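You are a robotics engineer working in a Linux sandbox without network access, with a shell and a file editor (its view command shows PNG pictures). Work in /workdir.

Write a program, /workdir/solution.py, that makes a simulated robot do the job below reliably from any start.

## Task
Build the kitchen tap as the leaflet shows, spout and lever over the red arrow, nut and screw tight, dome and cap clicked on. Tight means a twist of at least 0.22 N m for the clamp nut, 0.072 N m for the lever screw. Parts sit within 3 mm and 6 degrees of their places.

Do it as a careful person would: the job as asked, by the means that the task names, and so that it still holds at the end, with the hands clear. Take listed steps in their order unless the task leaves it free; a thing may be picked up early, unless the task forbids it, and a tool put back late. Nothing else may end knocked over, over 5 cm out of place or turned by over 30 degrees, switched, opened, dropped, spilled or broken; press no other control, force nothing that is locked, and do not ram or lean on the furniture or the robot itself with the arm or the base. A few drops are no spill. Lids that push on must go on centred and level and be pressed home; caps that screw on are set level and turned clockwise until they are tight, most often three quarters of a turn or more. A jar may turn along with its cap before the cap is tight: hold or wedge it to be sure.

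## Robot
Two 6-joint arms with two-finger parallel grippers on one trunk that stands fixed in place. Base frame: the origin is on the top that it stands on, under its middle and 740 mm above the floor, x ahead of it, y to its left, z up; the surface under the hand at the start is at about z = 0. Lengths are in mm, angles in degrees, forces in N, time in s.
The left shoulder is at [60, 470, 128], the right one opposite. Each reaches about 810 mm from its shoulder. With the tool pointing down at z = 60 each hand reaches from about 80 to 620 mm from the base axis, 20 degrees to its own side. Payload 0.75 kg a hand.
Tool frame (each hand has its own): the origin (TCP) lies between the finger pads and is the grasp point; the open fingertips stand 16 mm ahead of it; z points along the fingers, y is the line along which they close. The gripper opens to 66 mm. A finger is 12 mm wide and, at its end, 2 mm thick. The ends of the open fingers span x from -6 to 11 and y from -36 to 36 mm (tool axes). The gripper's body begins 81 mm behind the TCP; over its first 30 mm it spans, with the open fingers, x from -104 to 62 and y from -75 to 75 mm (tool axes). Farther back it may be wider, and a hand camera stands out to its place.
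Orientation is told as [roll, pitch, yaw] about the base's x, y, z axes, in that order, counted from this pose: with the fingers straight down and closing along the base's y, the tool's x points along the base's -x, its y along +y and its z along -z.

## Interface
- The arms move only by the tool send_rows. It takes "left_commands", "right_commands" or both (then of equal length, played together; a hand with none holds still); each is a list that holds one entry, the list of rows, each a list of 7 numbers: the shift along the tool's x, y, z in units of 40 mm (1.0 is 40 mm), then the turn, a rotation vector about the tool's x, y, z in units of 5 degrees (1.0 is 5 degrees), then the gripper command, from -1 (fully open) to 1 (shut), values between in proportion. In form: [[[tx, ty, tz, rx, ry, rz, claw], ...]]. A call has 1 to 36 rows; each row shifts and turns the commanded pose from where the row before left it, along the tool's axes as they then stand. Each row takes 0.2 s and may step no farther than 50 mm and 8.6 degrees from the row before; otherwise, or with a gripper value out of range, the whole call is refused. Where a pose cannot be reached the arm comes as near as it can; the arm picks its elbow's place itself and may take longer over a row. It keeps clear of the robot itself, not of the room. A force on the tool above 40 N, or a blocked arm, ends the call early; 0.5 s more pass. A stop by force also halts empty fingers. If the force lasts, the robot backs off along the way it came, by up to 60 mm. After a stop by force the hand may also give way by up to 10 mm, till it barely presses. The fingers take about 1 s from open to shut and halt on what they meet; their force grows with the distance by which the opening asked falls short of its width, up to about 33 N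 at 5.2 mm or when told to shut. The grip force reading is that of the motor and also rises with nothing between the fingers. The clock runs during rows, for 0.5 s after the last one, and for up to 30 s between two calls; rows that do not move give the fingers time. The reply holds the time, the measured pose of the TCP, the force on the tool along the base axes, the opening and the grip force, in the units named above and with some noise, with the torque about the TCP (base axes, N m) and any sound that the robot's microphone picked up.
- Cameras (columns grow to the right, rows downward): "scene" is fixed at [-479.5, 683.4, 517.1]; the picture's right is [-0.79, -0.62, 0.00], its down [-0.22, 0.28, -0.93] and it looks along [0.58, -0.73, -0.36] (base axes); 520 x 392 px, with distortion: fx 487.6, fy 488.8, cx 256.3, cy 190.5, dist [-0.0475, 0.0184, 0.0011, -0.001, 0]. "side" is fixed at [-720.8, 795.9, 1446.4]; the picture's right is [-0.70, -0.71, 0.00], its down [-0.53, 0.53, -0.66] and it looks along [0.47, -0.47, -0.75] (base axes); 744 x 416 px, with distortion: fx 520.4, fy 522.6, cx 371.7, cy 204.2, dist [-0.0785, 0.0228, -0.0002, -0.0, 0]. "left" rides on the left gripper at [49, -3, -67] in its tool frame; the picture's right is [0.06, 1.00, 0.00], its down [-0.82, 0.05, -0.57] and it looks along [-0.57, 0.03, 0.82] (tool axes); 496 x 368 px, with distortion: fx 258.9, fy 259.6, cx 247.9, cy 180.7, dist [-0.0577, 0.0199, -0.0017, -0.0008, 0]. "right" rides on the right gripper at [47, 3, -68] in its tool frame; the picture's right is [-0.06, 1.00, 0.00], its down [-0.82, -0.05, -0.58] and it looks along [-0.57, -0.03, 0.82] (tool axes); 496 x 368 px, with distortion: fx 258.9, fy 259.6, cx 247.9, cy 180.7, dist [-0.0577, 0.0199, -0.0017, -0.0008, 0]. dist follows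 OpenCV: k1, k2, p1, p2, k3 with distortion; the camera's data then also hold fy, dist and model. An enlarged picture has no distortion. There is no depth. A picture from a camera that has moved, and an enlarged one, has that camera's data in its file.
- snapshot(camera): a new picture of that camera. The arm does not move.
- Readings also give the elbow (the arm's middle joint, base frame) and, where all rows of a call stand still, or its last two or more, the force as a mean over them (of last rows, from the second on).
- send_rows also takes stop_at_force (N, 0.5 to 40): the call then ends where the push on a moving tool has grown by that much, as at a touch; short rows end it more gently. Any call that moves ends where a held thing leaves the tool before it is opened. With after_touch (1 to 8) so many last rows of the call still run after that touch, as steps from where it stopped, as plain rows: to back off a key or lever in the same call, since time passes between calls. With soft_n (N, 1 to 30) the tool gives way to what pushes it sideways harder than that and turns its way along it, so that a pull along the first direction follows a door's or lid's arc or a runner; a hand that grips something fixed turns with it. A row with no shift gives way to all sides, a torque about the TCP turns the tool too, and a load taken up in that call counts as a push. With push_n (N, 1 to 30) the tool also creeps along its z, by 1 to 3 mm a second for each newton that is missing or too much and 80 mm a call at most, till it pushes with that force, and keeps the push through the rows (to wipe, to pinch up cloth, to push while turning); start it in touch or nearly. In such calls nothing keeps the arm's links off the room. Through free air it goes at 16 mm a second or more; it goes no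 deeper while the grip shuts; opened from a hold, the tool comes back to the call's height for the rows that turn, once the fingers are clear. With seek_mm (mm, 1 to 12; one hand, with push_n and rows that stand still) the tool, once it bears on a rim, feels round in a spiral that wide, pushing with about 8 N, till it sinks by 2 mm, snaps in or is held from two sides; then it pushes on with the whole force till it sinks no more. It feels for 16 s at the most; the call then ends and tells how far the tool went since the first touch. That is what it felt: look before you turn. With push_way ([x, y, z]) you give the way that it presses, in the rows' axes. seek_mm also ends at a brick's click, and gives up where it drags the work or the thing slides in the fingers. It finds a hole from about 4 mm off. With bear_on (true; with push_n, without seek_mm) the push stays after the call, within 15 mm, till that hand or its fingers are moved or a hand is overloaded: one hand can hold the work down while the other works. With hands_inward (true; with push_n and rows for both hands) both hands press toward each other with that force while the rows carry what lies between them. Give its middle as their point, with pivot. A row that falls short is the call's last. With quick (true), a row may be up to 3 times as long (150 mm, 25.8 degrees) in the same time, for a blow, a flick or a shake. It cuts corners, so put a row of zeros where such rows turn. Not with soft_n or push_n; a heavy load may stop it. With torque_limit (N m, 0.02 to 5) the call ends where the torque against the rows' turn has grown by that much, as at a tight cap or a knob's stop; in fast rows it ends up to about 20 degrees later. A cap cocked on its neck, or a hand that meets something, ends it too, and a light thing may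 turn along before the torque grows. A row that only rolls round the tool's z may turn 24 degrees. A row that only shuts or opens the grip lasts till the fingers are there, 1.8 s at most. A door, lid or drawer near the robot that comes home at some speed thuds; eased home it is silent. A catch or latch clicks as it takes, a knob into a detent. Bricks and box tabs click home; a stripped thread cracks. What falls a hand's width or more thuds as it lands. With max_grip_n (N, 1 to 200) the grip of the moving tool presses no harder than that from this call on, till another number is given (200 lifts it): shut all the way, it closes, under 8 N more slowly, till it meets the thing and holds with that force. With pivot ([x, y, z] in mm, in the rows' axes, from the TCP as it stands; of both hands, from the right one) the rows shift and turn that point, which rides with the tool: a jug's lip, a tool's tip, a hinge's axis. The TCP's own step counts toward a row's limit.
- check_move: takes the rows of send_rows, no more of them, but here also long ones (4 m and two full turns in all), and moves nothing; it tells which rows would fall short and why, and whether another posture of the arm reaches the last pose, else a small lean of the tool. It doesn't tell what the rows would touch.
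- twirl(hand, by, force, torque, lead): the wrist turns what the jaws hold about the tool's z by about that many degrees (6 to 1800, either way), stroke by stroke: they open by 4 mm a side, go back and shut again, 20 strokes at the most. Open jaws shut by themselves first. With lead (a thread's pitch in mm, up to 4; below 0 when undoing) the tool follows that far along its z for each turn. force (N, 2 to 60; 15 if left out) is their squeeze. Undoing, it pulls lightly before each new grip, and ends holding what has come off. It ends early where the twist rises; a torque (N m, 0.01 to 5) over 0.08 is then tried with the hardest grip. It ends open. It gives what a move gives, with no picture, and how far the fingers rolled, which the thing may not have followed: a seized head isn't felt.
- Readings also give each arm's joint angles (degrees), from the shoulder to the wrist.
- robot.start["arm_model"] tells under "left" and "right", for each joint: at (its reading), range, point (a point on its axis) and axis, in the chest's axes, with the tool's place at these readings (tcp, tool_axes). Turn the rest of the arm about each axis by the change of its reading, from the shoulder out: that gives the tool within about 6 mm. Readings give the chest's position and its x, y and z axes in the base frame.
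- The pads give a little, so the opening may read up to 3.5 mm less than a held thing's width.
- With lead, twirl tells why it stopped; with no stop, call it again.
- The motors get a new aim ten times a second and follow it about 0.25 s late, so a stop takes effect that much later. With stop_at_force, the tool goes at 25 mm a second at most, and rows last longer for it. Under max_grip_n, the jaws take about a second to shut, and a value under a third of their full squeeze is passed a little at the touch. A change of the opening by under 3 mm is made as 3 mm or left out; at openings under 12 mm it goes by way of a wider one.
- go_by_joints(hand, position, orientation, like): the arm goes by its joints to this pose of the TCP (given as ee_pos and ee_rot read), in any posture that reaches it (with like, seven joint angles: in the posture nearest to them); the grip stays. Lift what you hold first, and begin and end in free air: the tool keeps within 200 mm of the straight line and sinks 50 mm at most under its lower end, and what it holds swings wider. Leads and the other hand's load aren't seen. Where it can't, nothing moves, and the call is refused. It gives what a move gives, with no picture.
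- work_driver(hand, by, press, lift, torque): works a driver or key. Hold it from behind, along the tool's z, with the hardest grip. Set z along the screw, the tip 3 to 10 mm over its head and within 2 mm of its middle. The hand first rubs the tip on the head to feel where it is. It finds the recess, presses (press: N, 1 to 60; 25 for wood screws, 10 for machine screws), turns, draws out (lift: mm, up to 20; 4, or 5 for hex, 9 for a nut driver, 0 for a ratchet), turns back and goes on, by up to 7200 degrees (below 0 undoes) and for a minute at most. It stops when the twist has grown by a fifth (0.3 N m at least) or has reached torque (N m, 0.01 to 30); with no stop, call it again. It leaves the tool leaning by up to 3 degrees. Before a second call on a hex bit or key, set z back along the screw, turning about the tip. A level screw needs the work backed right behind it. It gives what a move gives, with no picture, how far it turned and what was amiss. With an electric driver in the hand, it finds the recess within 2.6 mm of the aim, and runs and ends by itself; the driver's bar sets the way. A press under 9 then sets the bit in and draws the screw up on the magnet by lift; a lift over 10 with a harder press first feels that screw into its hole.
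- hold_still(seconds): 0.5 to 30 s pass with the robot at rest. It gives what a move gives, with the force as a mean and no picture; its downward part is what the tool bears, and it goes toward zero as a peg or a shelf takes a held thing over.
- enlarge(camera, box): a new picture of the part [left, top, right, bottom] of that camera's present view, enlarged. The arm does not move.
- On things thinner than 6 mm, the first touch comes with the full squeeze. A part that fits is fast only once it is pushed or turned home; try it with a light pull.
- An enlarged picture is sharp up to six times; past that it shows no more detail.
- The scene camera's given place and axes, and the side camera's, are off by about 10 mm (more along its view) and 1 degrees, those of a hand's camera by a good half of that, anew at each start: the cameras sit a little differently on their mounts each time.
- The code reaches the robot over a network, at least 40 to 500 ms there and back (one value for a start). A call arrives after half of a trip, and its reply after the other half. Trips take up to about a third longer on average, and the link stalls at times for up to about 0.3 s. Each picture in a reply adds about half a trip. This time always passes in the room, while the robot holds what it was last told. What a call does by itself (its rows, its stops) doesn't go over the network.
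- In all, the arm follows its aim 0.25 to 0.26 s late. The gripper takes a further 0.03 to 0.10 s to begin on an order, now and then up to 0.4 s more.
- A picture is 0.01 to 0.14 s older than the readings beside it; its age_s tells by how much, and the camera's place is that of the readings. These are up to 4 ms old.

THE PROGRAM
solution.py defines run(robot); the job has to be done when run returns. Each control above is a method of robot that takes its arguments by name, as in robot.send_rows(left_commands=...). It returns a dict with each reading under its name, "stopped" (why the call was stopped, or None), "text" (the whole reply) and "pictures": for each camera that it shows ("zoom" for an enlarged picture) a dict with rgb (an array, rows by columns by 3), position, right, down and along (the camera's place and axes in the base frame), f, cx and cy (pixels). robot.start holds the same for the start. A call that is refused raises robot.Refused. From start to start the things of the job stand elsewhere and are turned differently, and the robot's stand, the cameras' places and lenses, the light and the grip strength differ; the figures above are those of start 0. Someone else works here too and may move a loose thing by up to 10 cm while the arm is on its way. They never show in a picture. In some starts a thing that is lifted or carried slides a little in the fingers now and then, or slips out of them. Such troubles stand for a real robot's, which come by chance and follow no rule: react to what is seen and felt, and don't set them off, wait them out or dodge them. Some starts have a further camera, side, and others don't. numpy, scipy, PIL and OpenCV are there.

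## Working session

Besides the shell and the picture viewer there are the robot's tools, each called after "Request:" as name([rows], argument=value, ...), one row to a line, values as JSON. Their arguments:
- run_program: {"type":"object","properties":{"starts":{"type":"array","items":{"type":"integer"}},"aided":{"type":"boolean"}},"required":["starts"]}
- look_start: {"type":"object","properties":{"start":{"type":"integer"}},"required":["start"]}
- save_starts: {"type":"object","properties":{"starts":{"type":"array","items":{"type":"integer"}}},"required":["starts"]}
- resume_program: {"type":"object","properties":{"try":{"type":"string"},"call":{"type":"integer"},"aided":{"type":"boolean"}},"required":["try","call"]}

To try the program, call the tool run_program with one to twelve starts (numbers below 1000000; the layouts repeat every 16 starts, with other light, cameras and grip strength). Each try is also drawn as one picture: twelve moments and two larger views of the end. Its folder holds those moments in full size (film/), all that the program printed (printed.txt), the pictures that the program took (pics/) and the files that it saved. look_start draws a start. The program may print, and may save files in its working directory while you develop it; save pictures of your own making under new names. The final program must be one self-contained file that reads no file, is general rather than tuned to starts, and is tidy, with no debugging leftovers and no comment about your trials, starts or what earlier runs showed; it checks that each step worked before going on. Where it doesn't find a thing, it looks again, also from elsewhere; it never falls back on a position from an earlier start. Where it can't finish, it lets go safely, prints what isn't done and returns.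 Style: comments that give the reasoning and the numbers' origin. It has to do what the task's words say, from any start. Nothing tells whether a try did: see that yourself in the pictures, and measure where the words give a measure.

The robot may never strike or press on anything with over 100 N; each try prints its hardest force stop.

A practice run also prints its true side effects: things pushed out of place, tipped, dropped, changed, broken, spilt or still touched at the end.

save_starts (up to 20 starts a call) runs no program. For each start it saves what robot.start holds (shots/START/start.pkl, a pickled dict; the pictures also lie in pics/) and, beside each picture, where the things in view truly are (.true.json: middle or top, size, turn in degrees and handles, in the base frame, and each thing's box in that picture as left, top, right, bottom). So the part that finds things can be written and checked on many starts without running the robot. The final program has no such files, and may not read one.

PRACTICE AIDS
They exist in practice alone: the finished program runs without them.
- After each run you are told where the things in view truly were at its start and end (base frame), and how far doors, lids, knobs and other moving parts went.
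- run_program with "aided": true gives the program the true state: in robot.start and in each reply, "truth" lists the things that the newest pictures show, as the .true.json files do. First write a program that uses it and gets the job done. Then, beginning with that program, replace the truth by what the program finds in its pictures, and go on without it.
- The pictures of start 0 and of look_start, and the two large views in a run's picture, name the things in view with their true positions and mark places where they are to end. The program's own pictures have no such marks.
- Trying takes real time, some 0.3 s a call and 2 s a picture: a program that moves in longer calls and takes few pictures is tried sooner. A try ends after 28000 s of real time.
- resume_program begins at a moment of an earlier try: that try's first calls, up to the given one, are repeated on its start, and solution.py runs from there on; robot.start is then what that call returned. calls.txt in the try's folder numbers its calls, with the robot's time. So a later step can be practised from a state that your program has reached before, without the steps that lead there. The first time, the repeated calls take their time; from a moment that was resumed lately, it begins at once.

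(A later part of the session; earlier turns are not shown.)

```bash
cd /workdir && cat build.py dev/dbg.py dev/aid.py dev/tr.py dev/x2.py dev/ed.py dev/s.sh dev/t.sh dev/pv.py dev/feas.py dev/smoke.py
```

```text
import sys,glob
src=''.join(open(f).read() for f in sorted(glob.glob('/workdir/src/*.py')))
open('/workdir/dev/lib.py','w').write(src)
open('/workdir/solution.py','w').write(src+''.join('\n'+open('/workdir/dev/'+f).read() for f in sys.argv[1:]))

# ======== development only ========
import pickle, os, time, traceback
np.set_printoptions(precision=2, suppress=True, linewidth=220)
class D:
    f = None; clock = 0; n = 0; truth = {}; depth = 0; L = []; views = []; calls = 0; cell = None; text = ''
def log(*a):
    if D.f is None: D.f = open('trace.txt', 'w')
    print(f'{D.clock:6.1f}', ' ' * D.depth, *a, file=D.f, flush=True)
def r1(v): return np.round(np.asarray(v, float), 1)
def ps(T): return f'{r1(T[:3, 3])} h{heading(T):.1f} l{lean(T):.1f}'
class Log:
    def __init__(s, robot):
        s.r = robot; s.start = robot.start; s.Refused = robot.Refused; s.add('start', {}, robot.start)
    def add(s, name, kw, r):
        q = {k: v for k, v in r.items() if k not in ('pictures', 'text')}
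        q['pictures'] = {c: {k: v for k, v in p.items() if k != 'rgb'} for c, p in r.get('pictures', {}).items()}
        D.L.append((name, kw, q)); D.clock = r.get('clock', D.clock); D.calls += 1
        for t in r.get('truth', []): D.truth[t['name']] = t
        if name not in ('start', 'enlarge', 'snapshot'):
            ex = [l for l in r['text'].split('\n') if not l.startswith(('left_', 'right_', 'chest', 'clock', 'stops so')) and 'joints allow' not in l]
            if ex: log('>>', name, ' | '.join(ex)[:420])
    def __getattr__(s, name):
        def f(**kw):
            r = getattr(s.r, name)(**kw); s.add(name, kw, r); return r
        return f
def short(a):
    if isinstance(a, Arm): return a.side
    if isinstance(a, Part): return a.name
    if isinstance(a, Fit): return f'Fit({ps(a.pose)} s{a.share:.2f} n{a.count})'
    if isinstance(a, np.ndarray): return ps(a) if a.shape == (4, 4) else str(r1(a)) if a.size < 8 else '..'
    if isinstance(a, (float, np.floating)): return f'{a:.2f}'
    if isinstance(a, (int, bool, str, np.bool_, np.integer, type(None))): return str(a)
    if isinstance(a, tuple) and len(a) < 4: return '(' + ','.join(short(x) for x in a) + ')'
    return '.'
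def trace(cls, *names, enter=True):
    for name in names:
        def make(fn, name):
            def g(self, *a, **k):
                head = f'{name}({",".join(short(x) for x in a)})'
                if enter: log(head, f'#{D.calls}'); D.depth += 1
                try: r = fn(self, *a, **k)
                except Trouble as e: log('!!', name, e); raise
                finally: D.depth -= enter
                if not enter: log(head, '->', short(r))
                elif r is not None: log(name, '->', short(r))
                return r
            return g
        if hasattr(cls, name): setattr(cls, name, make(getattr(cls, name), name))
def draw(view, outline, T, camera=None, hidden=None, text='', im=None):
    o = Overlay(view, view.camera if camera is None else camera, outline, view.fingers() if hidden is None else hidden)
    im = view.rgb[:, :, ::-1].copy() if im is None else im
    _, at, _, _ = o.lay(T); _, found, _, cl = o.match(T, 2)
    for a, f, c in zip(at, found, cl): cv2.circle(im, tuple(np.round(a * 8).astype(int)), 7, (0, 255, 0) if c > 0 and np.linalg.norm(a - f) < 1.5 else (255, 0, 255), -1, cv2.LINE_AA, 3)
    cv2.putText(im, text, (3, 360), 0, .45, (0, 0, 255))
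    return im
_picture = Arm.picture
def picture(self, *a):
    v = _picture(self, *a); v.index = len(D.views)
    D.views.append(dict(side=self.side, q=v.q, width=v.width, f=v.f, centre=v.centre, clock=D.clock, truth=dict(D.truth), part=self.part and self.part.name, held=self.held))
    return v
Arm.picture = picture
_fit_part = fit_part
def fit_part(view, part, *a, **k):
    fit = _fit_part(view, part, *a, **k)
    log(f'fit v{view.index}', part.name, short(fit)); D.views[view.index].setdefault('fits', []).append((part.name, fit.pose, fit.share, fit.count))
    return fit
_nudge = Arm.nudge
def nudge(self, move, twist=(0, 0, 0), point=TIP, *a, **k):
    before = apply(self.tool, point); r = _nudge(self, move, twist, point, *a, **k)
    log('.', r1(move), r1(twist), 'got', r1(apply(self.tool, point) - before), 'at', r1(apply(self.tool, point)), 'F', np.round(self.force), 'M', np.round(self.moment, 2), 'w', self.width)
    return r
Arm.nudge = nudge
_settle = Arm.settle
def settle(self, T, point=TIP, *a, **k):
    n = D.calls; r = _settle(self, T, point, *a, **k); m = self.miss(T, point)
    log('settle', r, D.calls - n, r1(m[0]), r1(m[1])); return r
Arm.settle = settle
trace(Calibration, 'add_stand', 'add_fingers', enter=False)
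def save():
    c = D.cell
    pickle.dump(D.L, open('log.pkl', 'wb'))
    pickle.dump(dict(views=D.views, errors={a.side: a.errors for a in c.arms}, stand=c.calibration and c.stand, clutter=c.clutter,
                     places={p.name: T for p, T in c.places.items()}), open('state.pkl', 'wb'))
_init = Cell.__init__
def init(self, robot): D.cell = self; _init(self, robot)
Cell.__init__ = init
real_run = globals().get('run')
def run(robot):
    t = time.process_time()
    try: main(Log(robot))
    except Exception: log(traceback.format_exc()); print("CRASH", traceback.format_exc()[-100:])
    finally: log('cpu', round(time.process_time() - t)); save()
NAMES = {'base ring': (BASE_RING, (0, 0, 5)), 'tap spout': (SPOUT, (83, 0, 42.5)), 'slip ring': (SLIP_RING, (0, 0, 2.7)), 'tap cartridge': (CARTRIDGE, (-1.5, 0, 33)),
         'clamp nut': (NUT, (0, 0, 7)), 'dome cover': (DOME, (0, 0, 12.3)), 'tap lever': (LEVER, (33, 0, 9)), 'lever screw': (SCREW, (0, 0, -5)), 'lever cap': (CAP, (0, 0, 5.2))}
def true_pose(t): return shift(t['centre']) @ turn(Z * (t['yaw'] + 180)) @ turn(Y * t['tilt']) @ shift(-np.array(NAMES[t['name']][1], float))
def refresh(c):
    c.robot.snapshot(camera='scene'); D.views.append(dict(side='scene', clock=D.clock))
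    for n, (p, _) in NAMES.items():
        if p not in c.fitted and n in D.truth: c.places[p] = true_pose(D.truth[n])
def tr(part):
    t = [D.truth.get(n) for n, (p, _) in NAMES.items() if p is part][0]
    return t and (t['centre'], wrap(t['yaw'] + 180), t['tilt'], t['foot_top_z'])
def aided_survey(c):
    for n, (p, _) in NAMES.items():
        if n in D.truth: c.places[p] = true_pose(D.truth[n])
    d = np.array(D.truth['cross screwdriver']['centre']) * [1, 1, 0]; t = D.truth['leaflet']; s = c.stand[:3, 3]
    leaf = grid(np.arange(-210, 211, 8), 0, np.arange(0, 266, 8)); leaf[:, 1] = -97 + leaf[:, 2] * 0.5
    c.clutter = np.vstack([apply(shift(np.array(t['centre']) * [1, 1, 0]) @ turn(Z * t['yaw']), leaf), Prism(20, 0, 212, '').skin() + d, Prism(box(-22, 22, 45), 0, 70, '').skin() + d,
        Prism(box(-22, 22, 45), 0, 25, '').skin() + d + [0, 45, 0], Prism(box(-20, 20, 20), 0, 52, '').skin() + s + [65, 350, 0], Prism(box(-14, 14, 28), 0, 10, '').skin() + s + [-60, 260, 0]])
def peek(c, point=None, r=70):
    """the fixed scene camera, enlarged on the tap"""
    p = c.robot.start['pictures']['scene']; d = (apply(c.stand, Z * 130) if point is None else point) - p['position']; z = d @ p['along']
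    u = np.array([p['cx'] + p['f'] * (d @ p['right']) / z, p['cy'] + p['f'] * (d @ p['down']) / z]); h = max(r * p['f'] / z, 33) * np.array([1.33, 1]); S = np.array(p['rgb'].shape[1::-1])
    u = np.clip(u, h, S - h); c.robot.enlarge(camera='scene', box=[int(v) for v in (*(u - h), *(u + h))]); D.views.append(dict(side='scene', clock=D.clock)); log('peek', len(D.views) - 1)
def quick_scan():
    def scan(self, arm, spots):
        for spot in spots:
            self.travel(arm, next(self.clear_viewpoints(arm, np.r_[spot, 0], (365, 400), (24, 16)))); self.overviews.append(arm.picture((0, 0), (1, 1)))
    Cell.scan = scan
trace(Job, 'take', 'bring', 'set_down', 'let_go', 'put_on', 'tighten', 'straddle', 'pull_tight', 'recover', 'locate')
trace(Arm, 'press')
_grip = Arm.grip
def grip(self, *a, **k): _grip(self, *a, **k); log('grip', r1(a), k.get('max_grip_n', ''), 'w', self.width, 'F', np.round(self.force), 'tip', r1(apply(self.tool, TIP * Z)))
Arm.grip = grip
_sink = Arm.sink
def sink(self, T, point, step, force):
    n = D.calls; r = _sink(self, T, point, step, force); m = self.miss(T, point)
    log('sink', r1(apply(T, point)[2]), 'n', D.calls - n, 'miss', r1(m[0]), r1(m[1]), 'F', np.round(self.force)); return r
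Arm.sink = sink
_roll = Arm.roll
def roll(self, a, *b, **k):
    r = _roll(self, a, *b, **k); log('roll' if abs(a) > 5 else '. [roll]', r1(a), 'q6', r1(self.q[5]), 'tw', round(self.twist, 3), 'tip', r1(apply(self.tool, TIP * Z) - D.cell.stand[:3, 3]), 'F', np.round(self.force), 'w', self.width); return r
Arm.roll = roll
_ch = Handling.check_hold
def check_hold(self, arm):
    h = arm.held; r = _ch(self, arm); log('hold change', r1(to_six(inv(h) @ arm.held)), 'w', arm.width, 'true', tr(arm.part)); return r
Handling.check_hold = check_hold
_measure = Job.measure
def measure(self, part):
    try: r = _measure(self, part); log('RESULT', part.name, ps(r), tr(part), self.fitter.heard); return r
    except Trouble: log('RESULT', part.name, 'none', tr(part)); raise
Job.measure = measure
_install = Job.install
def install(self, part): log('=====', part.name, tr(part), f'#{D.calls}'); return _install(self, part)
Job.install = install
quick_scan()
def locate(c, part):
    c.robot.snapshot(camera='scene'); D.views.append(dict(side='scene', clock=D.clock))
    name = [n for n, (p, _) in NAMES.items() if p is part][0]
    if part in c.last_seen:
        at = c.last_seen.pop(part) * [1, 1, 0]; arm = c.nearest(at)[0]; arm.opening = 66
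        c.travel(arm, next(c.clear_viewpoints(arm, at, (300,), (24, 12, 36)))); arm.picture((0, 0), (1, 1)); log('LOST', part.name, tr(part), len(D.views) - 1)
    T = c.places[part] = true_pose(D.truth[name])
    if part is SCREW:
        mid = part.corners.mean(0); at = apply(T, mid); arm = c.nearest(at)[0]
        c.travel(arm, next(c.clear_viewpoints(arm, at, (170,), (24, 12, 36))))
        gs = [shift((at - apply(g, mid)) * [1, 1, 0]) @ g for g in (turn(Z * yaw) @ part.rests[0] for yaw in range(0, 360, 12))]
        c.places[part] = fit_part(arm.look([at], 22), part, gs, 8, LYING).pose
Job.locate = locate; Job.survey = aided_survey
_lg = Job.let_go
def let_go(c, arm, *a):
    if arm.part in (SCREW, CAP) and arm.tool[2, 3] > 100: arm.look([apply(c.stand, Z * 168)], 22); log('pic', len(D.views) - 1, tr(arm.part))
    _lg(c, arm, *a)
Job.let_go = let_go
_st = Job.straddle
def straddle(c, part, T): _st(c, part, T); c.fitter.look([c.home(part)[:3, 3] + Z * 5], 25); log('pic', len(D.views) - 1, tr(part))
Job.straddle = straddle
def main(robot):
    c = Job(robot); c.persist = functools.partial(c.persist, tries=3); c.build()
    log('FINAL', [tr(p) for p in (SPOUT, LEVER, SCREW, CAP)])
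    for a in c.arms: c.park(a)
def sub(f,a,b):
    f='/workdir/'+f; s=open(f).read(); assert s.count(a)==1,(f,a,s.count(a)); open(f,'w').write(s.replace(a,b))
#!/bin/bash
# s.sh RUN from-regex to-regex [full]: section of the trace
awk -v a="$2" -v b="$3" 'p==0 && $0~a {p=1} p==1 {print} p==1 && $0~b && !($0~a) {exit}' runs/$1/trace.txt | { if [ -z "$4" ]; then grep -v '^ *[0-9.]* *\. \['; else cat; fi; } | sed 's/  */ /g; s/\[ /[/g; s/ \]/]/g; s/\.0\([],)]\)/\1/g; s/\. / /g; s/\.\]/]/g; s/(the readings are from after the stop)//; s/the commanded pose is now the measured one//' | cut -c1-${W:-140}
#!/bin/bash
# t.sh RUN t0 t1 [brief]
awk -v a=$2 -v b=$3 '$1+0>=a && $1+0<=b' runs/$1/trace.txt | { if [ -n "$4" ]; then grep -v '^ *[0-9.]* *\. \['; else cat; fi; } | sed 's/  */ /g; s/\[ /[/g; s/ \]/]/g' | cut -c1-${W:-200}
"""pv.py cols scale RUN idx[r].. RUN idx.. -> v/a.png: pictures by view index, with their fits drawn"""
from ol import *
def views(run):
    S=pickle.load(open(run+'/state.pkl','rb')); L=pickle.load(open(run+'/log.pkl','rb'))
    for c,p in L[0][2]['pictures'].items(): p['rgb']=cv2.imread(f'{run}/pics/000_{c}.png')[:,:,::-1]
    rb=Dummy(); rb.start=L[0][2]; arms={s:Arm(rb,s) for s in('left','right')}
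    for s,a in arms.items(): a.set_errors(S['errors'][s])
    files=sorted([f for f in glob.glob(run+'/pics/*.png') if not os.path.basename(f).startswith('000')],key=lambda f:int(os.path.basename(f).split('_')[0])); out=[]
    for d,f in zip(S['views'],files):
        v=View.__new__(View); v.__dict__.update(d); v.rgb=np.ascontiguousarray(cv2.imread(f)[:,:,::-1]); v.arm=arms.get(d['side']); v.part=BYNAME.get(d.get('part')); v.size=np.array(v.rgb.shape[1::-1]); v.index=len(out); v.file=f; out.append(v)
    S['arms']=arms; S['robot']=rb
    return S,out
BYNAME={p.name:p for p in PARTS}
if __name__=='__main__':
    ims=[]
    if os.path.exists('v/a.png'): os.remove('v/a.png')
    for i in sys.argv[3:]:
        if '_' in i: S,vs=views('runs/'+i); run=i; continue
        v=vs[int(i.rstrip('r'))]; im=v.rgb[:,:,::-1].copy()
        for n,T,s,c in ([] if i.endswith('r') else sorted(getattr(v,'fits',[]),key=lambda f:-f[2]*f[3])[:1]):
            if n in BYNAME: draw(v,BYNAME[n].outline,T,hidden=v.fingers(BYNAME[n]),im=im)
        cv2.putText(im,f'{run[9:]}:{v.index} t{v.clock:.0f}',(3,14),0,.5,(0,0,255)); ims.append(cv2.resize(im,(496,368)))
    mont(ims,'v/a.png',int(sys.argv[1]),float(sys.argv[2]))
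from ol import *
import json,time
class D: truth={}
exec(open('/workdir/dev/aid.py').read().split('def peek')[0])
def cell(k):
    rb=Dummy(); rb.start=pickle.load(open(f'/workdir/shots/{k}/start.pkl','rb')); D.truth={}
    for f in glob.glob(f'/workdir/shots/{k}/pics/*.true.json'):
        j=json.load(open(f))
        for t in (j if isinstance(j,list) else j['things']): D.truth[t['name']]=t
    c=Handling(rb); d=np.array(D.truth['cross screwdriver']['centre']); s=[d[0]-129,d[1]+245,0]
    c.calibration=Calibration(c.arms,pose(rot(Z*90),s)); aided_survey(c); return c
def plan(c,tag):
    out=[]; t0=time.time()
    for p in PARTS:
        if p not in c.places: continue
        later=c.room(p,PARTS[:PARTS.index(p)])
        if not any(c.grips(a,p,c.places[p],later,False) for a in c.arms) and c.fitting_grip(p,c.places[p],later) is None:
            try: a,g,goal=c.plan_to_bring(p); out.append(f'early {p.name}:{a.side[0]}{goal[:2,3].astype(int)}'); c.places[p]=goal
            except Trouble as e: out.append(f'EARLYFAIL {p.name} {c.places[p][:2,3].round()} h{heading(c.places[p]):.0f}')
    for p in PARTS:
        if p not in c.places: out.append('?'+p.name); c.places[p]=c.home(p); continue
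        if c.fitting_grip(p,c.places[p],c.room(p)) is None:
            try: a,g,goal=c.plan_to_bring(p); out.append(f'{p.name[:4]}:{a.side[0]}{lean(c.places[p]@g@DOWN):.0f}{goal[:2,3].astype(int)}'.replace('  ',' '))
            except Trouble as e: out.append(f'FAIL {p.name} {c.places[p][:2,3].round()} h{heading(c.places[p]):.0f}')
        c.places[p]=c.home(p)
    print(tag,c.stand[:2,3].round(),' '.join(out),f'{time.time()-t0:.0f}s',flush=True)
if __name__=='__main__':
    for k in map(int,sys.argv[1:]): plan(cell(k),k)
"""runs solution.py against a kinematic stand-in with vision stubbed: catches plain coding slips"""
import sys,os,pickle,json,glob,numpy as np
os.makedirs('/tmp/smoke',exist_ok=True); os.chdir('/tmp/smoke')
G={'__name__':'sol'}; exec(compile(open('/workdir/solution.py').read(),'/workdir/solution.py','exec'),G); globals().update({k:v for k,v in G.items() if k!='__name__'})
k=int(sys.argv[1]); truth={}
for f in glob.glob(f'/workdir/shots/{k}/pics/*.true.json'):
    j=json.load(open(f)); truth.update({t['name']:t for t in (j if isinstance(j,list) else j['things'])})
class R:
    class Refused(Exception): pass
    def __init__(s):
        s.start=pickle.load(open(f'/workdir/shots/{k}/start.pkl','rb')); s.start['truth']=list(truth.values()); s.t=0; s.turned=0
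        s.ch={d:Chain(s.start,d) for d in('left','right')}; s.T={d:c.tool for d,c in s.ch.items()}; s.w={d:66 for d in s.ch}
    def reply(s):
        r=dict(clock=s.t,stopped=None,text='')
        for d,c in s.ch.items():
            q=c.inverse(s.T[d]); r.update({d+'_joint angles':np.insert(q,2,0).tolist(),d+'_ee_pos':s.T[d][:3,3].tolist(),d+'_ee_rot':Rotation.from_matrix((s.T[d]@DOWN)[:3,:3]).as_euler('xyz',degrees=True).tolist(),d+'_force':[0,0,1.],d+'_moment':[0,0,.5*(s.turned>900 and s.w[d]<50)],d+'_width':s.w[d]})
        return r
    def send_rows(s,**kw):
        for d in s.ch:
            for row in kw.get(d+'_commands',[[]])[0]:
                row=np.array(row); assert np.linalg.norm(row[:3])*40<=50 and np.linalg.norm(row[3:6])*5<=(8.6 if row[:5].any() else 24),row
                s.T[d]=s.T[d]@pose(rot(row[3:6]*5),row[:3]*40); s.t+=.2
                if 'torque_limit' in kw: s.turned+=row[5]*5
                c=D.cell; a=c.arms[d=='right']; p=a.part or PARTS[min(len(c.done),8)]; s.w[d]=p.span if row[6]>.99 else (1-row[6])*33
        s.t+=.7; return s.reply()
    def go_by_joints(s,hand,position,orientation,like):
        s.T[hand]=pose(Rotation.from_euler('xyz',orientation,degrees=True).as_matrix(),position)@DOWN; return s.reply()
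    def hold_still(s,seconds): return s.reply()
    def snapshot(s,camera): return dict(pictures={camera:s.start['pictures'][camera]},text='')
    def enlarge(s,camera,box):
        p=dict(s.start['pictures'][camera])
        if camera in s.ch:
            C=s.T[camera]@inv(s.ch[camera].tool)@camera_pose(p); p.update(position=C[:3,3],right=C[:3,0],down=C[:3,1],along=C[:3,2])
        return dict(pictures={'zoom':p},text='')
d=truth['cross screwdriver']['centre']; S=pose(rot(Z*90),[d[0]-129,d[1]+245,0])
G['spot_stand']=lambda v:S; Calibration.add_stand=Calibration.add_fingers=lambda *a:True
G['_fit_part']=lambda v,p,g,*a,**k:Fit(g[0],1.,50,np.eye(6))
G['run'](R()); os.system('tail -n 14 trace.txt | cut -c1-170' if 'Traceback' in open('trace.txt').read() else 'tail -n 1 trace.txt')
```

```bash
cd /workdir && W=130 dev/s.sh 019_start16 'tighten.screw' RESULT full | grep -E 'roll|grip|pull|>>|pic' | awk 'NR<=60' 
```

```text
 759.9 pic 91 ([230, 60, 162], 2, 0, [153, 171])
 762.2 grip [0] 15 w 8.1 F [1 -2 3] tip [231 59.5 161.9]
 767.1 roll 305.7 q6 -137.2 tw 0.09 tip [-0.4 -0.5 161.2] F [-0 1 0] w 8.1
 767.1 pull_tight(0.12) #531
 768.5 grip [0] 200 w 8.1 F [-0 0 1] tip [230.8 59 161.2]
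 769.4  [roll] 0.3 q6 -137.6 tw 0.08 tip [-0.4 -0.5 161.2] F [1 0 1] w 8.1
 770.4  [roll] 0.2 q6 -137.9 tw 0.05 tip [-0.4 -0.6 161.2] F [-0 -0 3] w 8.1
 771.3  [roll] 0.3 q6 -138.0 tw 0.04 tip [-0.4 -0.5 161.2] F [-0 2 1] w 8.1
 772.3  [roll] 0.3 q6 -138.6 tw 0.04 tip [-0.4 -0.5 161.2] F [-1 2 -0] w 8.1
 773.2  [roll] 0.3 q6 -138.7 tw 0.04 tip [-0.4 -0.5 161.2] F [-1 2 0] w 8.1
 774.2  [roll] 0.3 q6 -139.4 tw 0.07 tip [-0.4 -0.5 161.2] F [0 -1 7] w 8.1
 775.1  [roll] 0.2 q6 -139.5 tw 0.07 tip [-0.4 -0.5 161.2] F [0 1 1] w 8.1
 776.0  [roll] 0.2 q6 -139.4 tw 0.09 tip [-0.3 -0.5 161.2] F [-0 4 -0] w 8.1
 777.0  [roll] 0.1 q6 -139.4 tw 0.05 tip [-0.4 -0.5 161.2] F [-0 3 -0] w 8.1
 777.9  [roll] 0.3 q6 -140.3 tw 0.05 tip [-0.3 -0.5 161.2] F [2 -1 2] w 8.1
 778.9  [roll] 0.3 q6 -140.4 tw 0.07 tip [-0.4 -0.5 161.2] F [-0 -1 3] w 8.1
 779.8  [roll] 0.2 q6 -140.5 tw 0.06 tip [-0.4 -0.5 161.2] F [-1 2 0] w 8.1
 780.8  [roll] 0.2 q6 -140.6 tw 0.03 tip [-0.4 -0.5 161.2] F [-1 2 1] w 8.1
 781.7  [roll] 0.3 q6 -141.3 tw 0.06 tip [-0.4 -0.5 161.2] F [1 -2 4] w 8.1
 782.7  [roll] 0.2 q6 -141.4 tw 0.05 tip [-0.4 -0.5 161.2] F [0 -1 5] w 8.1
 783.6  [roll] 0.3 q6 -141.5 tw 0.03 tip [-0.4 -0.5 161.2] F [-1 1 2] w 8.1
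 784.6  [roll] 0.3 q6 -141.9 tw 0.09 tip [-0.4 -0.5 161.2] F [0 0 3] w 8.1
 785.5  [roll] 0.1 q6 -142.0 tw 0.12 tip [-0.4 -0.4 161.2] F [-1 -0 3] w 8.1
 786.5  [roll] 0.0 q6 -142.0 tw 0.09 tip [-0.4 -0.4 161.2] F [1 0 3] w 8.1
 787.5  [roll] 0.1 q6 -142.1 tw 0.02 tip [-0.4 -0.4 161.2] F [-0 0 3] w 8.1
 788.4  [roll] 0.4 q6 -142.5 tw 0.11 tip [-0.4 -0.4 161.2] F [-1 0 3] w 8.1
 789.4  [roll] 0.1 q6 -142.6 tw 0.08 tip [-0.4 -0.4 161.2] F [-0 -0 3] w 8.1
 790.4  [roll] 0.2 q6 -142.6 tw 0.07 tip [-0.4 -0.4 161.2] F [0 0 3] w 8.1
 791.3  [roll] 0.2 q6 -143.0 tw 0.11 tip [-0.4 -0.4 161.2] F [-1 1 3] w 8.1
 791.3 pull_tight -> False
 792.8 grip [18.6] 200 w 18.8 F [0 1 3] tip [231.5 59.7 161]
 796.8 roll -311.3 q6 167.2 tw -0.01 tip [-3.4 -0.7 161.4] F [-0 -1 1] w 19.1
 812.4 pic 92 ([230, 60, 161], 51, 0, [152, 170])
 814.9 grip [0] 15 w 8.1 F [1 -1 6] tip [231.2 58.6 163.2]
 819.9 roll 305.8 q6 -137.4 tw 0.011 tip [0.3 -0.7 162.5] F [2 -2 1] w 8.1
 821.4 grip [18.6] 200 w 19.1 F [1 -2 3] tip [231.2 58.5 162.4]
 825.3 roll -305.8 q6 167.4 tw 0.0 tip [-0.6 -0.9 161.5] F [1 -2 3] w 19.1
 825.3 pic 93 ([230, 60, 160], 106, 0, [151, 169])
 827.8 grip [0] 15 w 8.1 F [1 -1 2] tip [231.3 59 161.6]
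 831.3 >> send_rows stopped in row 12 (left hand): the torque grew by the amount asked; 
 831.3 roll 305.8 q6 2.0 tw -0.04 tip [0.2 -0.4 161.3] F [-2 1 -2] w 8.1
 831.3 pull_tight(0.12) #581
 832.7 grip [0] 200 w 8.1 F [-2 2 -3] tip [231.3 59.2 161.3]
 833.6  [roll] 0.4 q6 2.2 tw -0.0 tip [0.2 -0.4 161.3] F [-2 3 -3] w 8.1
 834.6  [roll] 0.4 q6 1.9 tw 0.04 tip [0.2 -0.4 161.3] F [-2 3 -4] w 8.1
 835.5  [roll] 0.3 q6 1.5 tw 0.08 tip [0.2 -0.4 161.3] F [-2 3 -3] w 8.1
 836.5  [roll] 0.2 q6 1.4 tw 0.06 tip [0.2 -0.4 161.3] F [-2 3 -3] w 8.1
 837.4  [roll] 0.2 q6 1.1 tw 0.03 tip [0.2 -0.4 161.3] F [-2 3 -3] w 8.1
 838.4  [roll] 0.3 q6 1.0 tw 0.04 tip [0.2 -0.4 161.3] F [-2 3 -4] w 8.1
 839.3  [roll] 0.3 q6 0.7 tw -0.0 tip [0.2 -0.4 161.3] F [-1 3 -3] w 8.1
 840.3  [roll] 0.4 q6 0.2 tw 0.06 tip [0.2 -0.4 161.3] F [-2 3 -1] w 8.1
 841.2  [roll] 0.2 q6 -0.1 tw 0.07 tip [0.2 -0.4 161.3] F [-2 4 -2] w 8.1
 842.2  [roll] 0.2 q6 -0.2 tw 0.04 tip [0.2 -0.4 161.3] F [-2 3 -2] w 8.1
 843.1  [roll] 0.3 q6 -0.5 tw 0.08 tip [0.2 -0.4 161.3] F [-2 4 -3] w 8.1
 844.1  [roll] 0.2 q6 -0.7 tw 0.08 tip [0.2 -0.4 161.3] F [-2 3 -2] w 8.1
 845.0  [roll] 0.2 q6 -0.8 tw 0.06 tip [0.2 -0.4 161.3] F [-2 3 -3] w 8.1
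 845.9  [roll] 0.2 q6 -1.0 tw 0.07 tip [0.2 -0.4 161.3] F [-2 2 -2] w 8.1
 846.9  [roll] 0.2 q6 -1.3 tw 0.07 tip [0.2 -0.4 161.3] F [-2 3 -3] w 8.1
 847.8  [roll] 0.2 q6 -1.5 tw 0.02 tip [0.2 -0.4 161.4] F [-2 3 -4] w 8.1
 848.7  [roll] 0.4 q6 -1.8 tw 0.08 tip [0.2 -0.4 161.4] F [-2 3 -3] w 8.1
```

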